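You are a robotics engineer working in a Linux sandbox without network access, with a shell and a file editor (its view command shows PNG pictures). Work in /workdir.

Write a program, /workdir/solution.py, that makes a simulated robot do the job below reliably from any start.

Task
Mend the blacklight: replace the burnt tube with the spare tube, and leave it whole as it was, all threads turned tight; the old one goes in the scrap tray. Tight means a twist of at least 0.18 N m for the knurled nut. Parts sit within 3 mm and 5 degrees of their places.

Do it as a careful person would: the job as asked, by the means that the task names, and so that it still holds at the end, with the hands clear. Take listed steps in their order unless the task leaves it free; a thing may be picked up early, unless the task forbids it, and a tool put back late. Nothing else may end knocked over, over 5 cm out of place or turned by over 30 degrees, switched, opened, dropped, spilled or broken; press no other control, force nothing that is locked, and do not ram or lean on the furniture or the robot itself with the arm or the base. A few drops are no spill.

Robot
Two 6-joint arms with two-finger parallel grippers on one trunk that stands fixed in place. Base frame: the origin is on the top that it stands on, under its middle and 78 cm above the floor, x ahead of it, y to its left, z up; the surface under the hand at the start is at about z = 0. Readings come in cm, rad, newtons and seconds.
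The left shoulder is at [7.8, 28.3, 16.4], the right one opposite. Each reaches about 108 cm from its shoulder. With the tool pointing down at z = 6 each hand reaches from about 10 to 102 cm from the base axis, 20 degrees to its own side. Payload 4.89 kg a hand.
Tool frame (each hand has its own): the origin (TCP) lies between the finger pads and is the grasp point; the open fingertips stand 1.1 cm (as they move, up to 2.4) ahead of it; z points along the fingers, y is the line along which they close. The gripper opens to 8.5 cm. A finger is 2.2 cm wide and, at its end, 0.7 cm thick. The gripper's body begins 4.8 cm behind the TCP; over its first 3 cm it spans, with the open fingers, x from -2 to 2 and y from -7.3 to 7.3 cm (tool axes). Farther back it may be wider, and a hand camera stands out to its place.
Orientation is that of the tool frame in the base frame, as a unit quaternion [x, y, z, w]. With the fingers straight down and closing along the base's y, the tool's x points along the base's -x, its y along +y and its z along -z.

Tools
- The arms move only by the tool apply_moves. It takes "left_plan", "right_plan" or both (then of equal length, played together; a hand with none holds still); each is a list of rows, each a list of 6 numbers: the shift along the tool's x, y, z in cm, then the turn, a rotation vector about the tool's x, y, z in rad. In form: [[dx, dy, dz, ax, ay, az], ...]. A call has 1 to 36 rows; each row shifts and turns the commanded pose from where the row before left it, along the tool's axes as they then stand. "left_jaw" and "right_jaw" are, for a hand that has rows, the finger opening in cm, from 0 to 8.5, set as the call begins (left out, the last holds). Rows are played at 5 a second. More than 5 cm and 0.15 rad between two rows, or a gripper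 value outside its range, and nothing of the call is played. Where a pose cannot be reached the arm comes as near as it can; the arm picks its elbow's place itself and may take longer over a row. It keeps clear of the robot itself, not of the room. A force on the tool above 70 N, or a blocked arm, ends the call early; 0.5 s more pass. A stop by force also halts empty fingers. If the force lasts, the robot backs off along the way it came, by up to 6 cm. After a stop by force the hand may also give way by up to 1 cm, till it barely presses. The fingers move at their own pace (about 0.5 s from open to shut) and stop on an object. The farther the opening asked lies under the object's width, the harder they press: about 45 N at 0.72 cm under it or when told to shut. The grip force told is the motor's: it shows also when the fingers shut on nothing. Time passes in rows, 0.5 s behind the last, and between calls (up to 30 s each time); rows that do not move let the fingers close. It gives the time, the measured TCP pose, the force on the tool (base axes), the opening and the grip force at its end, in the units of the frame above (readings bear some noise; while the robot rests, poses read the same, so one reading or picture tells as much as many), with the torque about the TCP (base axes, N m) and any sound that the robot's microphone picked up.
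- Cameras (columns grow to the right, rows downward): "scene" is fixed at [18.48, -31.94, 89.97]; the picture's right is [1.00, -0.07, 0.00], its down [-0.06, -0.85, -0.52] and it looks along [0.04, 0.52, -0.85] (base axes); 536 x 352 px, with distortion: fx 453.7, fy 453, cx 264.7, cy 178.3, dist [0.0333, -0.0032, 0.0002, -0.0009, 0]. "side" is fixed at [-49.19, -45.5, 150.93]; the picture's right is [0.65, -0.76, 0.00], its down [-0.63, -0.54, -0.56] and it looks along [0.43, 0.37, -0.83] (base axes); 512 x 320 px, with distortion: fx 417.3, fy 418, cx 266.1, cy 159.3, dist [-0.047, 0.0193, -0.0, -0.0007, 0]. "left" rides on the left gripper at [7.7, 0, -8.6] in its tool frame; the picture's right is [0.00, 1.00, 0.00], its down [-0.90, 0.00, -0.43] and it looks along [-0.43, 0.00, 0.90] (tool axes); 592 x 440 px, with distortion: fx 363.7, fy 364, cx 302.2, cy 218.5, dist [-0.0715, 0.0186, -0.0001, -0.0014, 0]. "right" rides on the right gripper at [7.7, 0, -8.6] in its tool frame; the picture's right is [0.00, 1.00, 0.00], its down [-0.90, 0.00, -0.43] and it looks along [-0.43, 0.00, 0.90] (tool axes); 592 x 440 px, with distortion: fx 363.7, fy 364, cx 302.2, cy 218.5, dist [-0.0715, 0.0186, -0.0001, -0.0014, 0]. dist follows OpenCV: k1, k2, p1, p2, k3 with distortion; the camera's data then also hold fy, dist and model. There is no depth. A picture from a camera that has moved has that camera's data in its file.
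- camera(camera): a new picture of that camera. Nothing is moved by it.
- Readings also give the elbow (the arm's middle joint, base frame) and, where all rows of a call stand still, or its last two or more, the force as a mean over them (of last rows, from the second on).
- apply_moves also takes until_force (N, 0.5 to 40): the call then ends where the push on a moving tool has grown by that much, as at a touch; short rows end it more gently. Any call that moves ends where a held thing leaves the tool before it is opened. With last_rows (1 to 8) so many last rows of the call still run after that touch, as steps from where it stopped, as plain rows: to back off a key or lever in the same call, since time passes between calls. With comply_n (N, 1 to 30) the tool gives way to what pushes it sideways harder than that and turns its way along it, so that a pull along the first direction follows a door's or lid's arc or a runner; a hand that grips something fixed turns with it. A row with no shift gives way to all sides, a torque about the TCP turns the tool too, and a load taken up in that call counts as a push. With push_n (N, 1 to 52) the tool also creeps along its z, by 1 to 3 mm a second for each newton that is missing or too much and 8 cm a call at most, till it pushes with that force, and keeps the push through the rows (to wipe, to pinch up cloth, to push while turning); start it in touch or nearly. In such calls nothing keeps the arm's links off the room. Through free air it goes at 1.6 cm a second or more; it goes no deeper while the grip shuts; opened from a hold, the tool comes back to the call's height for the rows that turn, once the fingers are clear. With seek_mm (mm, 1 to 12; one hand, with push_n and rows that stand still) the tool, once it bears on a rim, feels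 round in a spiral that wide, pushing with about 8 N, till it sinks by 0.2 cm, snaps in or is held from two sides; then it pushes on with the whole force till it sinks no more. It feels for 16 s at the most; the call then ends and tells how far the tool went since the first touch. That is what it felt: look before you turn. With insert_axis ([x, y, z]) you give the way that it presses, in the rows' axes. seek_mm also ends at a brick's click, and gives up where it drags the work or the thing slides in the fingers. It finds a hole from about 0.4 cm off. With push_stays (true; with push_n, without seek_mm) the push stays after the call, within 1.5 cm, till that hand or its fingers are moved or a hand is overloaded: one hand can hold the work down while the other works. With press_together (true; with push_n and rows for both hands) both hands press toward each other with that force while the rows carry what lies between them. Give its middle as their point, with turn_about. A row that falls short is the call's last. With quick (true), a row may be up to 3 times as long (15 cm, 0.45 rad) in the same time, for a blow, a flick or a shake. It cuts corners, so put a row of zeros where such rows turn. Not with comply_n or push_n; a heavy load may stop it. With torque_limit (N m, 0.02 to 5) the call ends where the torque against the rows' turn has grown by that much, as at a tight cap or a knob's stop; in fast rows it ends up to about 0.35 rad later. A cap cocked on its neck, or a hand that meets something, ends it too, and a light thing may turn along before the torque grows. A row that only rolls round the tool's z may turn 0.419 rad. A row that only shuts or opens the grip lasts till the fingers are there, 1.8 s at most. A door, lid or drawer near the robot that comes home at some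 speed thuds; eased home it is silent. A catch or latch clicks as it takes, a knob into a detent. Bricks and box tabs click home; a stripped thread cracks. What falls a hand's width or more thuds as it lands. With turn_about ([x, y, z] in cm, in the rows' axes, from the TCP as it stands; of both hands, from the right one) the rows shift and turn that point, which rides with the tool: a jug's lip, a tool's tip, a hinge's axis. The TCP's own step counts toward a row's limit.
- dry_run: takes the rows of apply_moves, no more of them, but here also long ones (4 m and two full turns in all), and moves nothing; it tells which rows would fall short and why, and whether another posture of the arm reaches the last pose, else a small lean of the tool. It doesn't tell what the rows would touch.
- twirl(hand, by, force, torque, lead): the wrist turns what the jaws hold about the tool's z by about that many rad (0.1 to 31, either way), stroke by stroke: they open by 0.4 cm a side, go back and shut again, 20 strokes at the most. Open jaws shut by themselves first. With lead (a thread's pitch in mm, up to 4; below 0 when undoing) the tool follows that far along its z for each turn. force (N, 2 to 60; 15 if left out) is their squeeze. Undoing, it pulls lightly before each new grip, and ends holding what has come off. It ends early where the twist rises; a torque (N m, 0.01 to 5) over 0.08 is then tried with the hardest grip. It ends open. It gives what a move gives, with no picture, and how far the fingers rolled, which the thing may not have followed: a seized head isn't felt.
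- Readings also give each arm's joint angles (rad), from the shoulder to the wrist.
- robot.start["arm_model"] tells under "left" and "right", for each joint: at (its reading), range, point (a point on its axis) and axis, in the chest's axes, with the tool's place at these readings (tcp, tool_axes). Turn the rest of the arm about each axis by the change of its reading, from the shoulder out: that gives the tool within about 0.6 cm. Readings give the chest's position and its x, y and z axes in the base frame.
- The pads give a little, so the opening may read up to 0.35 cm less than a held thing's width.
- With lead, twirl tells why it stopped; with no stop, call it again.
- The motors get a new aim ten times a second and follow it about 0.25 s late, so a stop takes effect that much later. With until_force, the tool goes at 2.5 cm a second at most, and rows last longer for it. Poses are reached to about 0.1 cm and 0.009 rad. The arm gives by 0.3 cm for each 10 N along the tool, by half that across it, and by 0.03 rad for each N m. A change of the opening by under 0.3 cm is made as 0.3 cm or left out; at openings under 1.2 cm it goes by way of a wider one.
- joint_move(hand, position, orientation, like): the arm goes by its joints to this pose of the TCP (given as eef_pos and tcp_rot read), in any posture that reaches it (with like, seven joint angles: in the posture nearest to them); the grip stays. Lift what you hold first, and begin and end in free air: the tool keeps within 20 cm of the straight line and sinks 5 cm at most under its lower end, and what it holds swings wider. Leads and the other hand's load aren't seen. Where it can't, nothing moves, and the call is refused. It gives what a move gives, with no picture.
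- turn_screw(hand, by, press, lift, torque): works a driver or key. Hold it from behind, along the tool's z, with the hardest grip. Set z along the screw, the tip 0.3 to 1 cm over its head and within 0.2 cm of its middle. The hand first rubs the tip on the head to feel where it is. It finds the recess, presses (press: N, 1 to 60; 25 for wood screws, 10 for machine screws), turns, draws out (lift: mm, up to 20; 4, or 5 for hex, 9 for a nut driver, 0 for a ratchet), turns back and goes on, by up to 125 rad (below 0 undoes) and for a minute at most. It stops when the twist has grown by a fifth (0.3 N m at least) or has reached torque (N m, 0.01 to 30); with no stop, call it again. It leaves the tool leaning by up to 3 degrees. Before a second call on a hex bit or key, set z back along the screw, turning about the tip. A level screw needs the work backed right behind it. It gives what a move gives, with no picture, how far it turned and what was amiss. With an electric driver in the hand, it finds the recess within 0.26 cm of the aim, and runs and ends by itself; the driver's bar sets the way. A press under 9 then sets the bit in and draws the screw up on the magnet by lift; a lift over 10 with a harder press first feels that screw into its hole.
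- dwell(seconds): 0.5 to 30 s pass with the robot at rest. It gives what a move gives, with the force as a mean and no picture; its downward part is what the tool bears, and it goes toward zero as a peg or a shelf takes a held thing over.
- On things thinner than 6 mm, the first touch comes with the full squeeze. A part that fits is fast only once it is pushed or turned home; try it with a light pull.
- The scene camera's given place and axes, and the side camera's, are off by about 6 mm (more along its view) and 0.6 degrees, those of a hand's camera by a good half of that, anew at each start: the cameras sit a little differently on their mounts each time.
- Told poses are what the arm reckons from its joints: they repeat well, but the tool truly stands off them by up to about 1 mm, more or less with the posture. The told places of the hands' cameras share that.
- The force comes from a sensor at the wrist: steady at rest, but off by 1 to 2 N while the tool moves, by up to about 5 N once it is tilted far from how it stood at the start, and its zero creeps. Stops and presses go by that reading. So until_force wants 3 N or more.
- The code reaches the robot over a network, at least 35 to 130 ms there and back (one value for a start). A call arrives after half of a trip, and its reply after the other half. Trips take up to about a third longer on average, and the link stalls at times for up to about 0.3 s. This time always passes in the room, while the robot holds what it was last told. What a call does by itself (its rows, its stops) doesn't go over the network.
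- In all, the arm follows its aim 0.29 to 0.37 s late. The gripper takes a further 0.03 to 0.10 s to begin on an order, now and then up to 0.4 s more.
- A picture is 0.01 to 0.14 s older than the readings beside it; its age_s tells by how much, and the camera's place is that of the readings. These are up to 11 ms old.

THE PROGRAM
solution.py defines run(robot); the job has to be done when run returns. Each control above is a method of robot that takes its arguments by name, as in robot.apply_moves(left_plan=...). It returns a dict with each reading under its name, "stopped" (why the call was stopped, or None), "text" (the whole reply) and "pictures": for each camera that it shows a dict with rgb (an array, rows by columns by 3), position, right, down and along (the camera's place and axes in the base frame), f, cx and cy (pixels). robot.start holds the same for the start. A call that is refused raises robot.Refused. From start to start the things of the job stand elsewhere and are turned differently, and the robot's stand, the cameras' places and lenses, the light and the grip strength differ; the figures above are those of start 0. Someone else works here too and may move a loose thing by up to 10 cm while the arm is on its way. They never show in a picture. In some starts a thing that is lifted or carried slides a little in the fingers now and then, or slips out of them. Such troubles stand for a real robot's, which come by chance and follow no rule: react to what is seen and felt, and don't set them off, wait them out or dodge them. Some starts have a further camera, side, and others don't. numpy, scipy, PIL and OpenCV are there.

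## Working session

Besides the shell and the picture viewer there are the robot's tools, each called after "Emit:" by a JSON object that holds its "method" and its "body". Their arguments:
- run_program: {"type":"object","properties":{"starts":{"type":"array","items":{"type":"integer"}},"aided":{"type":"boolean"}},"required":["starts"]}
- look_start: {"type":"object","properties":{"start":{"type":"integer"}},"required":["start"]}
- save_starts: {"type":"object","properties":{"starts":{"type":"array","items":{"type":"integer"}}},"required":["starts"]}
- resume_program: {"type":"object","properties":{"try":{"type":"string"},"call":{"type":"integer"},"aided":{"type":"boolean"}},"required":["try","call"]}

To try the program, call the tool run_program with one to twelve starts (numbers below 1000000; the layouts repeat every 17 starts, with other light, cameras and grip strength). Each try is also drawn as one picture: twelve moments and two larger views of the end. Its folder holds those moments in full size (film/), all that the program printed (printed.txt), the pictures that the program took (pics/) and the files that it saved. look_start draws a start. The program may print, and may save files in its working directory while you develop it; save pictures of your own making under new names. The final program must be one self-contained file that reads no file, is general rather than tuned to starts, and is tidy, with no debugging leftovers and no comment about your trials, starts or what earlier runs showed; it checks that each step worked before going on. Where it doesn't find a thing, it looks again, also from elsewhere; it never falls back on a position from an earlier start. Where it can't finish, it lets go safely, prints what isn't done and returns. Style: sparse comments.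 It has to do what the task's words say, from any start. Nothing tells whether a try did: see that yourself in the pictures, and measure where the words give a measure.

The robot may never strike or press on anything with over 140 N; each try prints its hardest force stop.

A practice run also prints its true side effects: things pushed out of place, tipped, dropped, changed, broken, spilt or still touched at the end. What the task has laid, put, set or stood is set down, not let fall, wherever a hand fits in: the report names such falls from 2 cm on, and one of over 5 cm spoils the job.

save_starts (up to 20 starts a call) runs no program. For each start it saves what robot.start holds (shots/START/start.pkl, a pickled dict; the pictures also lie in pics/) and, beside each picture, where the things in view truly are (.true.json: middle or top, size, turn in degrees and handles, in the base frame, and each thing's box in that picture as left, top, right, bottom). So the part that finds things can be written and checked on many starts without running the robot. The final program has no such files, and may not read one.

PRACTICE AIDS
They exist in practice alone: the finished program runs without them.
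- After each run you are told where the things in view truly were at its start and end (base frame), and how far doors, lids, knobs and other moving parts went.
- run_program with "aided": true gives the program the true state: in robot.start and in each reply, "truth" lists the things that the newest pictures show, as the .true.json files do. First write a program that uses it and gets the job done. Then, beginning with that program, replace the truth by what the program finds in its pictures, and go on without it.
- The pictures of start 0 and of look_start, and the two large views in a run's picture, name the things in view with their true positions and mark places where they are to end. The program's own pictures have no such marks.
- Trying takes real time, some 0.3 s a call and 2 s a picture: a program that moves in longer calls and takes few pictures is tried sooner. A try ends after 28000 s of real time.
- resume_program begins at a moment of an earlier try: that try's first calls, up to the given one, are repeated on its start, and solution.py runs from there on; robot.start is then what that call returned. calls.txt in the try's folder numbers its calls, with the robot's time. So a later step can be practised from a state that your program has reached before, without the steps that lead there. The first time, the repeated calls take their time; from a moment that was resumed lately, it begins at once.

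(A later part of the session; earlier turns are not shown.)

View /workdir/v/a.png

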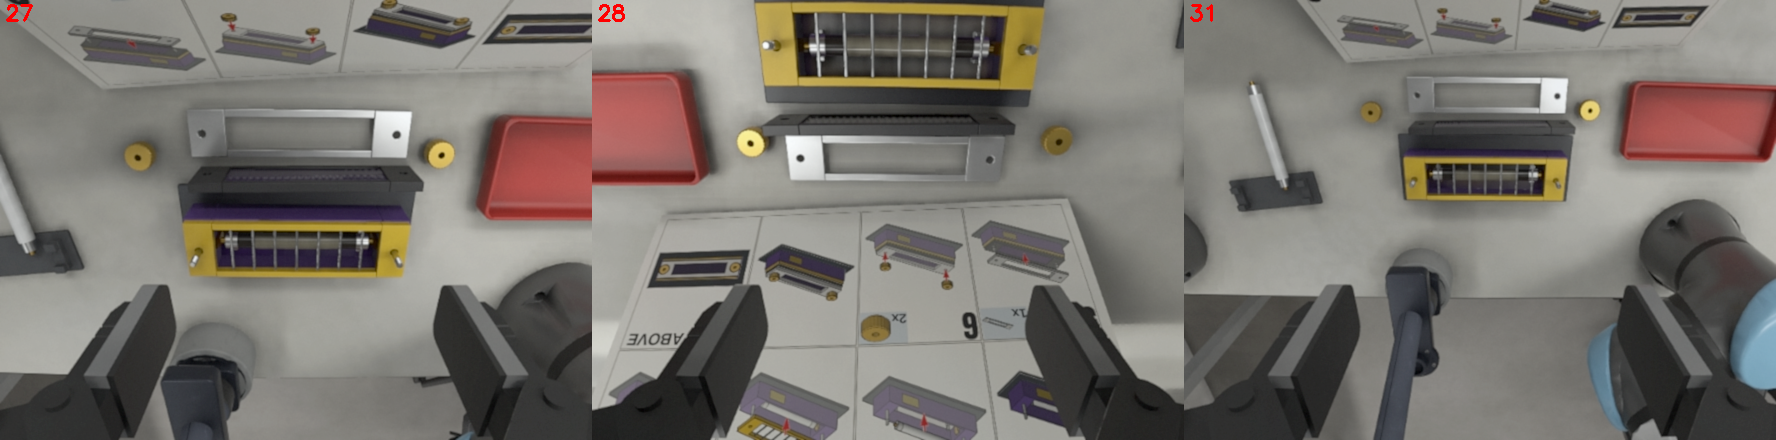

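```bash
cd /workdir && wc -l src/*.py && cat src/a_motion.py src/b_view.py src/c_shapes.py
```

```text
   277 src/a_motion.py
   199 src/aided.py
   127 src/b_view.py
   211 src/c_shapes.py
   161 src/d_match.py
   332 src/e_bench.py
    32 src/exp1.py
   447 src/f_hands.py
   360 src/g_job.py
    89 src/h_dev.py
  2235 total
"""Replaces the blacklight's burnt tube: nuts and plates off, tubes swapped, plates and nuts on, nuts tight.

Things are found by fitting their shapes to the hand cameras' pictures. Lengths are in cm; poses are 4x4 matrices.
"""
from collections import namedtuple
from itertools import islice, product

import cv2
import numpy as np
from scipy.ndimage import map_coordinates, maximum_filter
from scipy.spatial import cKDTree
from scipy.spatial.transform import Rotation

PI = np.pi
UP = np.array([0.0, 0.0, 1.0])


class Trouble(Exception):
    """A step of the job could not be done."""


# ---------------------------------------------------------------- geometry

def wrap(angle):
    return (angle + PI) % (2 * PI) - PI


def turn(vector):
    return Rotation.from_rotvec(vector).as_matrix()


def rotvec(matrix):
    return Rotation.from_matrix(matrix).as_rotvec()


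def norm(vector):
    return float(np.linalg.norm(vector))


def ray(yaw):
    return np.array([np.cos(yaw), np.sin(yaw), 0.0])


def frame(position=(0, 0, 0), axes=np.eye(3)):
    pose = np.eye(4)
    pose[:3, :3], pose[:3, 3] = axes, position
    return pose


def flat(x, y, z, yaw):
    return frame([x, y, z], turn([0, 0, yaw]))


def down(x, y, z, yaw):
    """Tool pose with the fingers down and the camera on the side that yaw points to."""
    return frame([x, y, z], turn([0, 0, yaw]) @ np.diag([1.0, -1.0, -1.0]))


def yaw_of(pose):
    return float(np.arctan2(pose[1, 0], pose[0, 0]))


def shifted(pose, shift):
    return frame(pose[:3, 3] + shift, pose[:3, :3])


def at_height(pose, z):
    return shifted(pose, UP * (z - pose[2, 3]))


def carry(pose, points):
    return np.asarray(points, float) @ pose[:3, :3].T + pose[:3, 3]


def inverse(pose):
    return np.linalg.inv(pose)


def fingertip(opening):
    """How far the fingertips stand ahead of the TCP."""
    return float(np.sqrt(5.7 ** 2 - (opening / 2 - 0.5) ** 2) - 3.22)


# ---------------------------------------------------------------- arms

ROW_CM, ROW_RAD, ROLL_RAD, ROLL_MAX = 4.8, 0.145, 0.416, 2.9
UPPER_ARM, FOREARM, WRIST_LINK, TOOL_LENGTH, SIDE_OFFSET = 42.5, 39.2, 10.0, 24.2, 13.4
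POSE_NOISE = np.diag(np.repeat([0.03, 0.004], 3) ** 2)


def row_between(a, b):
    step = inverse(a) @ b
    return [float(v) for v in (*step[:3, 3], *rotvec(step[:3, :3]))]


class Arm:
    """Moves one arm through poses of the base frame; aim is the pose last commanded."""

    def __init__(self, robot, name):
        self.robot, self.name = robot, name
        self.side = 1 if name == "right" else -1
        axis = robot.start["arm_model"][name]["point"][0]
        self.base = np.add(robot.start["chest position"], axis)
        self.reply = robot.start
        self.aim, self.doubt = self.pose, POSE_NOISE

    def reading(self, key):
        return self.reply[f"{self.name}_{key}"]

    @property
    def pose(self):
        return frame(self.reading("eef_pos"), Rotation.from_quat(self.reading("tcp_rot")).as_matrix())

    @property
    def opening(self):
        return self.reading("opening")

    @property
    def force(self):
        return np.array(self.reply.get(f"{self.name}_mean force", self.reading("contact_force")))

    def heard(self, sound):
        return any(line.startswith("heard") and sound in line for line in self.reply["text"].split("\n"))

    def wrist(self, pose):
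        """For a tool pose: the arm's heading, the wrist's link, and the joint before it as seen from the shoulder."""
        wrist = pose[:3, 3] - TOOL_LENGTH * pose[:3, 2] - self.base
        radius = max(np.hypot(wrist[0], wrist[1]), SIDE_OFFSET)
        heading = np.arctan2(wrist[1], wrist[0]) - self.side * np.arcsin(SIDE_OFFSET / radius)
        link = np.cross(pose[:3, 2], ray(heading + PI / 2))
        link /= norm(link)
        return heading, link, wrist - WRIST_LINK * link

    def posture(self, pose):
        """Base joint, wrist roll, and the span from shoulder to wrist, for a tool pose."""
        heading, link, inner = self.wrist(pose)
        roll = np.arctan2(-pose[:3, 0] @ np.cross(pose[:3, 2], link), -pose[:3, 0] @ link)
        return self.side * wrap(heading), self.side * roll, np.hypot(inner @ ray(heading), inner[2]), inner @ ray(heading)

    def wrist_points(self, pose):
        """Points round the wrist's three joints."""
        heading, link, inner = self.wrist(pose)
        joints = inner + [WRIST_LINK * link, 0 * link, -self.side * SIDE_OFFSET * ray(heading + PI / 2)]
        return (self.base + joints[:, None] + 7 * np.vstack([np.eye(3), -np.eye(3)])).reshape(-1, 3)

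    def within_reach(self, pose):
        _, roll, span, ahead = self.posture(pose)
        return abs(roll) < ROLL_MAX + 0.06 and 16.5 < span < UPPER_ARM + FOREARM - 2.5 and ahead > 5

    def line(self, a, b, step):
        """Poses from a to b, turning the way round that the wrist allows."""
        (base_a, roll_a, *_), (base_b, roll_b, *_) = self.posture(a), self.posture(b)
        swing = wrap(yaw_of(b) - yaw_of(a))
        needed = self.side * (wrap(base_b - base_a) - (roll_b - roll_a))
        swing += 2 * PI * round((needed - swing) / (2 * PI))
        lean = rotvec((turn(UP * swing) @ a[:3, :3]).T @ b[:3, :3])
        shift = b[:3, 3] - a[:3, 3]
        count = int(max(1, np.ceil(norm(shift) / step), np.ceil(norm(lean) / ROW_RAD)))
        poses = []
        if abs(swing) + norm(lean) > count * ROW_RAD:
            if a[2, 2] < -0.9999 and norm(lean) < 0.02:
                rest = swing - np.sign(swing) * count * (ROW_RAD - norm(lean) / count)
                rolls = int(np.ceil(abs(rest) / ROLL_RAD))
                poses = [a @ frame(axes=turn(-UP * rest * i / rolls)) for i in range(1, rolls + 1)]
                a, swing = poses[-1], swing - rest
                lean = rotvec((turn(UP * swing) @ a[:3, :3]).T @ b[:3, :3])
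            else:
                count = int(np.ceil((abs(swing) + norm(lean)) / ROW_RAD))
        for t in np.arange(1, count + 1) / count:
            poses.append(frame(a[:3, 3] + t * shift, turn(UP * swing * t) @ a[:3, :3] @ turn(lean * t)))
        return poses

    def path(self, waypoints, step=ROW_CM):
        poses = [self.aim]
        for goal in waypoints:
            poses += self.line(poses[-1], goal, step)
        return poses[1:]

    def play(self, poses, jaw=None, **options):
        """Plays the poses as rows; False if the call ended before the last one."""
        for first in range(0, len(poses), 36):
            part = [self.aim] + poses[first:first + 36]
            rows = [np.round(row_between(a, b), 6).tolist() for a, b in zip(part, part[1:])]
            call = {f"{self.name}_plan": rows, **options}
            if jaw is not None:
                call[f"{self.name}_jaw"] = float(np.clip(jaw, 0, 8.5))
            self.reply = self.robot.apply_moves(**call)
            self.aim, pose = part[-1], self.pose
            miss = row_between(self.aim, pose)
            if self.reply["stopped"] or "out of reach" in self.reply["text"] or norm(miss[:3]) > 0.8:
                self.aim, self.doubt = self.nearest_on(part, pose), 9 * POSE_NOISE
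                return False
            self.correct_aim(inverse(part[-1]) @ part[0], miss)
        return True

    def correct_aim(self, back, miss):
        """A Kalman filter for the commanded pose, which the robot does not tell. back undoes the last move."""
        axes = back[:3, :3]
        carried = np.block([[axes, np.cross(back[:3, 3], axes.T).T], [0 * axes, axes]])
        self.doubt = carried @ self.doubt @ carried.T + 0.01 * POSE_NOISE
        if norm(self.force) < 2.5:
            gain = self.doubt @ np.linalg.inv(self.doubt + POSE_NOISE)
            change, self.doubt = gain @ miss, self.doubt - gain @ self.doubt
            self.aim = self.aim @ frame(change[:3], turn(change[3:]))

    @staticmethod
    def nearest_on(poses, pose):
        """Where the commanded pose lies after a call that ended early."""
        weight = np.array([1, 1, 1, 5, 5, 5])
        best, gap = pose, 0.35
        for a, b in zip(poses, poses[1:]):
            row, got = np.array(row_between(a, b)), np.array(row_between(a, pose))
            t = np.clip((row * weight) @ (got * weight) / max(norm(row * weight) ** 2, 1e-9), 0, 1)
            if norm((got - t * row) * weight) < gap:
                best, gap = a @ frame(t * row[:3], turn(t * row[3:])), norm((got - t * row) * weight)
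        return best

    def go(self, *waypoints, jaw=None, step=ROW_CM, settle=1, **options):
        return self.play(self.path(waypoints, step) + [waypoints[-1]] * settle, jaw, **options)

    def touch(self, goal, force=4.0, step=0.4):
        """A slow move that ends at a touch; True if it touched."""
        return not self.play(self.path([goal], step), until_force=force)

    def grip(self, opening):
        self.play([self.aim], opening)

    def can_go(self, *waypoints):
        if not all(self.within_reach(pose) for pose in waypoints):
            return False
        poses = [self.aim] + self.path(waypoints)
        keep = np.unique(np.linspace(0, len(poses) - 1, min(len(poses), 37)).round().astype(int))
        rows = [row_between(poses[i], poses[j]) for i, j in zip(keep, keep[1:])]
        verdict = self.robot.dry_run(**{f"{self.name}_plan": rows})["text"]
        log_dry(self, waypoints, len(rows), verdict)  # DEV
        return "fall short" not in verdict

    def around_base(self, base, reach, z, roll):
        heading = self.side * base
        x, y, _ = self.base + reach * ray(heading) + SIDE_OFFSET * ray(heading + self.side * PI / 2)
        return down(x, y, z, PI + heading - self.side * roll)

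    def polar(self, pose):
        base, roll, _, ahead = self.posture(pose)
        return np.array([base, ahead + WRIST_LINK, pose[2, 3], roll])

    def swing(self, *goals):
        """Moves with the fingers down along arcs round the arm's own base."""
        start, poses = self.polar(self.aim), [self.aim]
        for goal in goals:
            count = 1 + int(norm(np.subtract(goal, start) * [8, 0.25, 0.25, 3]))
            for t in np.arange(1, count + 1) / count:
                poses += self.line(poses[-1], self.around_base(*(start + t * (goal - start))), ROW_CM)
            start = np.array(goal, float)
        return self.play(poses[1:])

    def park(self):
        """Folds the arm high up with its shoulder turned away from the work."""
        if self.aim[2, 3] < 36:
            self.go(at_height(self.aim, 36), settle=0)
        base, _, _, roll = self.polar(self.aim)
        self.swing(np.array([base, 22, 60, roll]), np.array([2.36, 22, 60, np.clip(roll + 2.36 - base, -2, 2.5)]))

    def come_to(self, pose):
        """From far or from the parking place to a pose high over the work."""
        if self.aim[2, 3] < 36:
            self.go(at_height(self.aim, 36), settle=0)
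        now, goal = self.polar(self.aim), self.polar(pose)
        if now[0] > 2:
            self.swing(np.array([goal[0], 22, 60, goal[3]]), goal)
        return self.go(pose)

    def stroke(self, angle, advance=0.0, jaw=None, rate=ROLL_RAD, **options):
        """Rolls about the tool's z, after the fingers have reached jaw."""
        count = int(np.ceil(abs(angle) / rate))
        poses = [self.aim @ frame(UP * advance * t, turn(UP * angle * t)) for t in np.arange(count + 1) / count]
        return self.play(poses if jaw is not None else poses[1:], jaw, **options)


# ---------------------------------------------------------------- pictures

def box(x, y, z):
    """A box as its low and high corner; each side is a half width or a range."""
    return np.array([side if np.ndim(side) else (-side, side) for side in (x, y, z)], float).T


def corners(solid):
    return np.array([[solid[i, 0], solid[j, 1], solid[k, 2]] for i in (0, 1) for j in (0, 1) for k in (0, 1)])


def fingers(opening):
    """Boxes round the fingers, their links and the gripper's body, in the tool frame."""
    tip, gap = fingertip(opening), opening / 2
    solids = [box(2.2, 6.0, (-6.0, -4.8))]
    for side in (-1, 1):
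        solids.append(box(1.15, sorted([side * gap, side * (gap + 0.8)]), (tip - 3.9, tip)))
        solids.append(box(1.0, sorted([side * gap, side * (gap + 1.5)]), (tip - 4.5, tip - 0.8)))
        solids.append(box(1.7, sorted([side * (gap - 0.3), side * (gap + 3.4)]), (-5.5, tip - 3.9)))
    return solids


class View:
    """One picture with its camera, its edges and its colours."""

    def __init__(self, picture, mount):
        axes = Rotation.from_matrix(np.column_stack([picture[k] for k in ("right", "down", "along")]))
        self.told = frame(picture["position"], axes.as_matrix())
        self.camera = self.told @ mount
        self.focal = np.array([picture["f"], picture.get("fy", picture["f"])])
        self.centre = np.array([picture["cx"], picture["cy"]])
        self.lens = picture.get("dist", np.zeros(5))
        self.rgb = cv2.GaussianBlur(np.asarray(picture["rgb"], np.float32), (0, 0), 0.9)
        self.clear = np.zeros(self.rgb.shape[:2], np.uint8)
        self.clear[3:-3, 3:-3] = 1
        self.fields = {}
        self.find_edges()
        self.find_colours()

    def find_edges(self):
        level = np.log(self.rgb + 14)
        gx, gy = (cv2.Sobel(level, cv2.CV_32F, *order, scale=0.125) for order in ((1, 0), (0, 1)))
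        slope = np.sqrt((gx * gx + gy * gy).mean(2))
        angle = 0.5 * np.arctan2(2 * (gx * gy).sum(2), (gx * gx - gy * gy).sum(2))
        noise = float(np.median(slope))
        floor = 0.006 + 1.5 * noise * np.sqrt(140 / (self.rgb.mean(2) + 14))
        rows, columns = np.nonzero((slope > floor) & (self.clear > 0))
        spot, angle, peak = np.column_stack([columns, rows]), angle[rows, columns], slope[rows, columns]
        normal = np.column_stack([np.cos(angle), np.sin(angle)])
        before, after = (self.sample(slope, spot + side * normal) for side in (-1, 1))
        ridge = (peak > before) & (peak >= after)
        offset = 0.5 * (before - after)[ridge] / (before - 2 * peak + after)[ridge]
        self.edges = spot[ridge] + offset[:, None] * normal[ridge]
        self.slants = np.exp(2j * angle[ridge])
        self.strengths = np.clip(peak / floor[rows, columns] - 0.8, 0, 1)[ridge]
        self.tree = cKDTree(self.key(self.edges, self.slants))
        self.smooth = slope < floor + 0.025

    def find_colours(self):
        grey = np.median(self.rgb[:260][self.rgb[:260].mean(2) > np.percentile(self.rgb[:260].mean(2), 55)], 0)
        r, g, b = np.moveaxis(np.log((self.rgb + 8) / (grey + 8)), 2, 0)
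        light = (r + g + b) / 3
        stripes = cv2.morphologyEx(light, cv2.MORPH_TOPHAT, cv2.getStructuringElement(cv2.MORPH_ELLIPSE, (23, 23)))

        def over(value, level, width):
            return np.clip((value - level) / width + 0.5, 0, 1)

        plain = 1 - over(np.maximum(abs(r - g), abs(b - g)), 0.22, 0.15)
        self.colours = {
            "yellow": over(g - b + 0.2 * over(self.rgb[..., 0], 240, 20), 0.38, 0.2) * (1 - over(r - g, 0.68, 0.2)),
            "red": over(r - g, 0.45, 0.2) * (1 - over(g - b, 0.3, 0.2)) * over(r - b, 0.3, 0.2),
            "purple": over(b - g, 0.3, 0.2) * over(b - r, 0.05, 0.1),
            "dark": plain * (1 - over(light, -0.6, 0.3)),
            "pale": plain * over(light, -0.75, 0.3),
            "bare": plain * self.smooth,
            "white": plain * over(light, -0.2, 0.2),
            "stripe": plain * over(light, -0.3, 0.2) * over(stripes, 0.14, 0.16),
        }
        self.colours["glass"] = np.maximum(self.colours["purple"], over(light, 0.2, 0.2))  # or its glare

    @staticmethod
    def key(pixels, slants):
        return np.column_stack([pixels, 3.5 * slants.real, 3.5 * slants.imag])

    @staticmethod
    def sample(image, pixels):
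        return map_coordinates(image, [pixels[..., 1], pixels[..., 0]], order=1)

    def pick(self, image, pixels):
        """The nearest pixels' values; the rim of every such image is empty."""
        height, width = image.shape
        return image[np.clip(pixels[..., 1] + 0.5, 0, height - 1).astype(int),
                     np.clip(pixels[..., 0] + 0.5, 0, width - 1).astype(int)]

    def project(self, points):
        local = (points - self.camera[:3, 3]) @ self.camera[:3, :3]
        depth = np.maximum(local[..., 2], 0.5)
        x, y = np.clip(local[..., 0] / depth, -1.5, 1.5), np.clip(local[..., 1] / depth, -1.5, 1.5)
        k1, k2, p1, p2, _ = self.lens
        r2 = x * x + y * y
        gain = 1 + r2 * (k1 + k2 * r2)
        u = x * gain + 2 * p1 * x * y + p2 * (r2 + 2 * x * x)
        v = y * gain + 2 * p2 * x * y + p1 * (r2 + 2 * y * y)
        return np.stack([u, v], -1) * self.focal + self.centre

    def hide(self, pose, solids):
        """Leaves out what these boxes cover."""
        for solid in solids:
            hull = cv2.convexHull(self.project(carry(pose, corners(solid))).round().astype(np.int32))
            cv2.fillConvexPoly(self.clear, hull, 0)
            cv2.polylines(self.clear, [hull], True, 0, 5)
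        self.fields = {}

    def field(self, blur):
        """For each pixel, the slant of the edges near it, as a complex number no larger than 1."""
        if blur not in self.fields:
            image = np.zeros((*self.clear.shape, 2), np.float32)
            column, row = self.edges.round().astype(int).T
            spacing = np.sqrt(2 / (1 + abs(self.slants.real)))
            value = self.slants * self.strengths / np.sqrt(spacing) * self.clear[row, column]
            image[row, column] = np.column_stack([value.real, value.imag])
            image = cv2.GaussianBlur(image, (0, 0), blur) * (2.5 * blur)
            slants = image[..., 0] + 1j * image[..., 1]
            self.fields[blur] = (slants / np.maximum(abs(slants), 1) * self.clear).astype(np.complex64)
        return self.fields[blur]


# ---------------------------------------------------------------- the things of the job

def in_sight(solids, points, eye):
    """Which of these points none of the boxes hides from the eye."""
    shown = np.ones(len(points), bool)
    for low, high in solids:
        with np.errstate(divide="ignore", invalid="ignore"):
            a, b = (low + 0.04 - points) / (eye - points), (high - 0.04 - points) / (eye - points)
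        shown &= np.maximum(np.minimum(a, b).max(1), 0) >= np.maximum(a, b).min(1)
    return shown


class Shape:
    """A thing's edges as points, its colours as spots, and the boxes that hide them. x is its length.

    bulk is what the fingers keep clear of; least is the share of edges and colour that a true fit has.
    """

    def __init__(self, name, length, width, height, least=(0.52, 0.75)):
        self.name, self.size, self.least = name, np.array([length, width, height]), least
        self.width, self.height, self.top = width, height, height / 2
        self.edges, self.solids, self.spots = np.zeros((0, 10)), [], {}
        self.bulk, self.yaws = self.solids, np.arange(0, PI, PI / 60)

    def add(self, points, tangents, facing=0.0, radius=0.0):
        """An edge with a radius is a cylinder's outline; one with a facing shows from that side only."""
        rows = np.zeros((len(points), 10))
        rows[:, :3], rows[:, 3:6], rows[:, 6:9], rows[:, 9] = points, tangents, facing, radius
        self.edges = np.vstack([self.edges, rows])

    def line(self, a, b, radius=0.0):
        step = np.subtract(b, a)
        count = int(2 + 4 * np.sqrt(norm(step)))
        self.add(a + np.outer((np.arange(count) + 0.5) / count, step), step / norm(step), radius=radius)

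    def rod(self, a, b, radius):
        self.line(a, b, radius)
        self.line(a, b, -radius)

    def ring(self, centre, radius, axis=UP, outer=False):
        first = np.roll(axis, 1)
        angles = np.linspace(0, 2 * PI, int(10 + 14 * radius), endpoint=False)[:, None]
        out = np.cos(angles) * first + np.sin(angles) * np.cross(axis, first)
        self.add(centre + radius * out, np.cross(axis, out), out if outer else 0.0)

    def rectangle(self, x, y, z):
        for side in (-1, 1):
            self.line((-x, side * y, z), (x, side * y, z))
            self.line((side * x, -y, z), (side * x, y, z))

    def paint(self, colour, xs, ys, z):
        spots = [(x, y, z) for x in {*xs, *np.negative(xs)} for y in {*ys, *np.negative(ys)}]
        self.spots[colour] = np.array([*self.spots.get(colour, []), *spots], float)

    def include(self, part, centre, with_edges):
        if with_edges:
            self.edges = np.vstack([self.edges, part.edges + [*centre, *[0] * 7]])
        self.solids += [solid + centre for solid in part.solids]
        for colour, spots in part.spots.items():
            self.spots[colour] = np.array([*self.spots.get(colour, []), *(spots + centre)])

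    def outline(self, eye):
        """Points and tangents of the edges that show from the eye, given in the thing's frame."""
        points, tangents, facing, radius = np.split(self.edges, [3, 6, 9], axis=1)
        aside = np.cross(tangents, eye - points)
        points = points + radius * aside / (np.linalg.norm(aside, axis=1, keepdims=True) + 1e-9)
        shown = ((facing * (eye - points)).sum(1) >= 0) & in_sight(self.solids, points, eye)
        return points[shown], tangents[shown]


def frame_shape(name, length, width, height, window, rail, colour):
    shape = Shape(name, length, width, height)
    shape.window, (end, half, top) = window, shape.size / 2
    for z in (top, -top):
        shape.rectangle(end, half, z)
    for side in (-1, 1):
        shape.line((side * window, -half, top), (side * window, half, top))
        shape.line((-window, side * (half - rail), top), (window, side * (half - rail), top))
        shape.solids.append(box(sorted([side * window, side * end]), half, top))
        shape.solids.append(box(end, sorted([side * half, side * (half - rail)]), top))
    shape.paint(colour, (8.1, 9.6), (half - 1.2, half - 0.5), top)
    shape.paint(colour, (1.5, 4.5), (half - rail / 2,), top)
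    return shape


def plate_shape(name, *figures):
    shape = frame_shape(name, 2 * PLATE_END, *figures)
    for side in (-1, 1):
        shape.ring((side * STUD_X, 0, shape.top), 0.41)
    return shape


def tube_shape(name, colour, ends):
    shape = Shape(name, 14.6, 1.6, 1.6, least=(0.45, 0.52))
    shape.top, shape.bulk = 0.0, [box(7.3, 0.8, 0.8)]
    shape.rod((-6.8, 0, 0), (0, 0, 0), 0.8)
    shape.rod((0, 0, 0), (6.8, 0, 0), 0.8)
    for side in (-1, 1):
        shape.rod((side * 6.85, 0, 0), (side * 7.3, 0, 0), 0.23)
        shape.line((side * 7.3, -0.15, 0.15), (side * 7.3, 0.15, 0.15))
        for x in (5.6, 6.8):
            shape.ring((side * x, 0, 0), 0.8, ray(0), outer=True)
    shape.solids.append(box(6.8, 0.55, 0.55))
    shape.paint("yellow", (7.0, 7.15), (0,), 0.1)
    shape.paint(colour, (0.7, 2.1, 3.5), (0,), 0.55)
    shape.paint(ends, (4.5, 5.0), (0,), 0.55)
    return shape


def distant_tube_shape():
    shape = Shape("spare tube", 14.6, 1.6, 1.6, least=(0.45, 0.87))
    shape.top = 0.0
    shape.rod((-5.6, 0, 0), (0, 0, 0), 0.78)
    shape.rod((0, 0, 0), (5.6, 0, 0), 0.78)
    shape.paint("stripe", (0.5, 1.5, 2.5, 3.5, 4.5, 5.3), (0, 0.3), 0.4)
    return shape


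def nut_shape(quarters):
    """The nut, tipped by quarter turns: one lays it on its rim with its head towards x, two bring its collar up."""
    axes = turn([0, quarters * PI / 2, 0]).round()
    shape = Shape("knurled nut", *abs(axes) @ [2.6, 2.6, 1.6], least=(0.48, 0.7))
    for z, radius in ((0.79, 1.23), (-0.52, 1.23), (-0.79, 0.91), (0.8, 0.3), (-0.8, 0.41)):
        shape.ring((0, 0, z), radius)
    shape.rod((0, 0, -0.45), (0, 0, 0.7), 1.27)
    for angle in (-0.45, -0.15, 0.15, 0.45) if quarters == 1 else ():
        shape.line(UP * 0.6 - 1.3 * ray(angle), UP * -0.3 - 1.3 * ray(angle))
    shape.edges[:, :9] = (shape.edges[:, :9].reshape(-1, 3) @ axes.T).reshape(-1, 9)
    for angle, (radius, z) in product((0.3, PI / 4, 1.27), ((1.27, (-0.5, 0.78)), (0.91, (-0.78, 0)))):
        shape.solids.append(np.sort(box(*radius * ray(angle)[:2], z) @ axes.T, 0))
    shape.bulk, shape.yaws = [box(*np.minimum(shape.size / 2, 1.2))], [0.0]
    if quarters == 1:
        shape.paint("yellow", (0.3,), (0.15, 0.35), 1.25)
        shape.paint("yellow", (0.8,), (0.4, 0.6), 0.4)
        shape.top, shape.yaws = 0.0, np.arange(8) * PI / 4
    else:
        reach = 0.5 if quarters else 0.7
        shape.paint("yellow", (0.3, reach), (reach,), 0.8)
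    return shape


def leaflet_shape():
    """The leaflet that leans back behind the work; its lower row of pictures is what shows."""
    shape = Shape("leaflet", 42.0, 19.3, 26.5, least=(0.52, 0.35))
    slope = np.radians(62)

    def on_sheet(x, up):
        return np.array([x, up * np.cos(slope) - shape.width / 2, up * np.sin(slope)])

    for left, right, up in ((-21, 21, 0.1), (-20.2, 20.2, 0.85), (10.6, 19.7, 4.9), (10.6, 19.7, 8.9)):
        shape.line(on_sheet(left, up), on_sheet(right, up))
    for x, low, high in (*((10.1 * k, 0.85, 12) for k in range(-2, 3)), (10.6, 4.9, 8.9), (19.7, 4.9, 8.9)):
        shape.line(on_sheet(x, low), on_sheet(x, high))
    shape.spots["purple"] = np.array([on_sheet(*spot) for spot in ((3.5, 7.2), (7.6, 6.0), (14, 6.8), (16, 6.8))])
    shape.spots["dark"] = np.array([on_sheet(x, up) for x in (12, 15, 18) for up in (5.2, 8.6)])
    levels = (0, 1, 2, 3, 4.5, 6, 8, 10, 13, 16, 20, 26.5)
    shape.bulk = [box(21, (low / np.tan(slope) - shape.width / 2, shape.width / 2), (0, high))
                  for low, high in zip(levels, levels[1:])]
    return shape


def tray_shape():
    shape = Shape("scrap tray", 21.0, 10.0, 2.6, least=(0.35, 0.7))
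    shape.rectangle(10.5, 5.0, 1.3)
    shape.rectangle(10.1, 4.6, 1.3)
    for side in (-1, 1):
        shape.solids.append(box(sorted([side * 10.1, side * 10.5]), 5.0, 1.3))
        shape.solids.append(box(10.5, sorted([side * 4.6, side * 5.0]), 1.3))
    shape.solids.append(box(10.5, 5.0, (-1.3, TRAY_FLOOR - 1.3)))
    shape.paint("red", (1, 3, 5, 7, 9.3), (1.8, 3.8), 1.3)
    return shape


def foot_shape():
    """The lamp's foot plate alone, whatever lies on the lamp. Its origin is on the table."""
    shape = Shape("blacklight", 23.6, 9.6, 7.7, least=(0.5, 0.4))
    for z in (0.1, BASE_TOP):
        shape.rectangle(11.78, 4.78, z)
    shape.solids.append(box(11.8, 4.8, (0, BASE_TOP)))
    shape.solids += [box(end * STUD_X + np.array([-0.3, 0.3]), 0.3, (0, STUD_TOP)) for end in (-1, 1)]
    shape.paint("dark", (2, 6, 11), (4.0,), BASE_TOP)
    shape.top = BASE_TOP
    return shape


def lamp_shape(plates=(), nuts=(), loose_edges=False):
    """The lamp with these plates on it and nuts at these ends."""
    shape = foot_shape()
    for part in (HOUSING, *plates):
        shape.include(part, UP * (shape.top + part.top), loose_edges or not plates)
        shape.top += part.height
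    for end in nuts:
        shape.include(NUT, np.array([end * STUD_X, 0, shape.top + NUT.top]), loose_edges)
    return shape


PLATE_END, STUD_X, STUD_TOP, BASE_TOP, HOUSING_TOP, TUBE_Z, TRAY_FLOOR = 10.2, 9.0, 7.7, 0.8, 4.6, 3.2, 0.4
HOUSING = frame_shape("housing", 20.72, 5.78, HOUSING_TOP - BASE_TOP, 7.78, 0.38, "purple")
GUARD = plate_shape("tube guard", 5.6, 0.8, 7.6, 0.6, "yellow")
GUARD.solids += [box((x - 0.15, x + 0.15), 2.2, 0.15) for x in range(-6, 7, 2)]
PANE = plate_shape("filter pane", 5.0, 0.9, 7.2, 0.6, "dark")
PANE.paint("glass", (1, 3.5, 6), (0.9,), 0.2)
PANE.solids.append(box(7.2, 2.0, 0.15))
BEZEL = plate_shape("lamp bezel", 4.4, 0.8, 6.8, 0.7, "pale")
PLATES = (GUARD, PANE, BEZEL)
BURNT, SPARE = TUBES = tube_shape("burnt tube", "pale", "dark"), tube_shape("spare tube", "white", "white")
NUT, TIPPED_NUT, UPTURNED_NUT = NUTS = tuple(map(nut_shape, range(3)))
DISTANT_SPARE, TRAY, LEAFLET, FOOT = distant_tube_shape(), tray_shape(), leaflet_shape(), foot_shape()
FOOT.solids.append(box(10.4, 2.9, (BASE_TOP, 7.1)))
```

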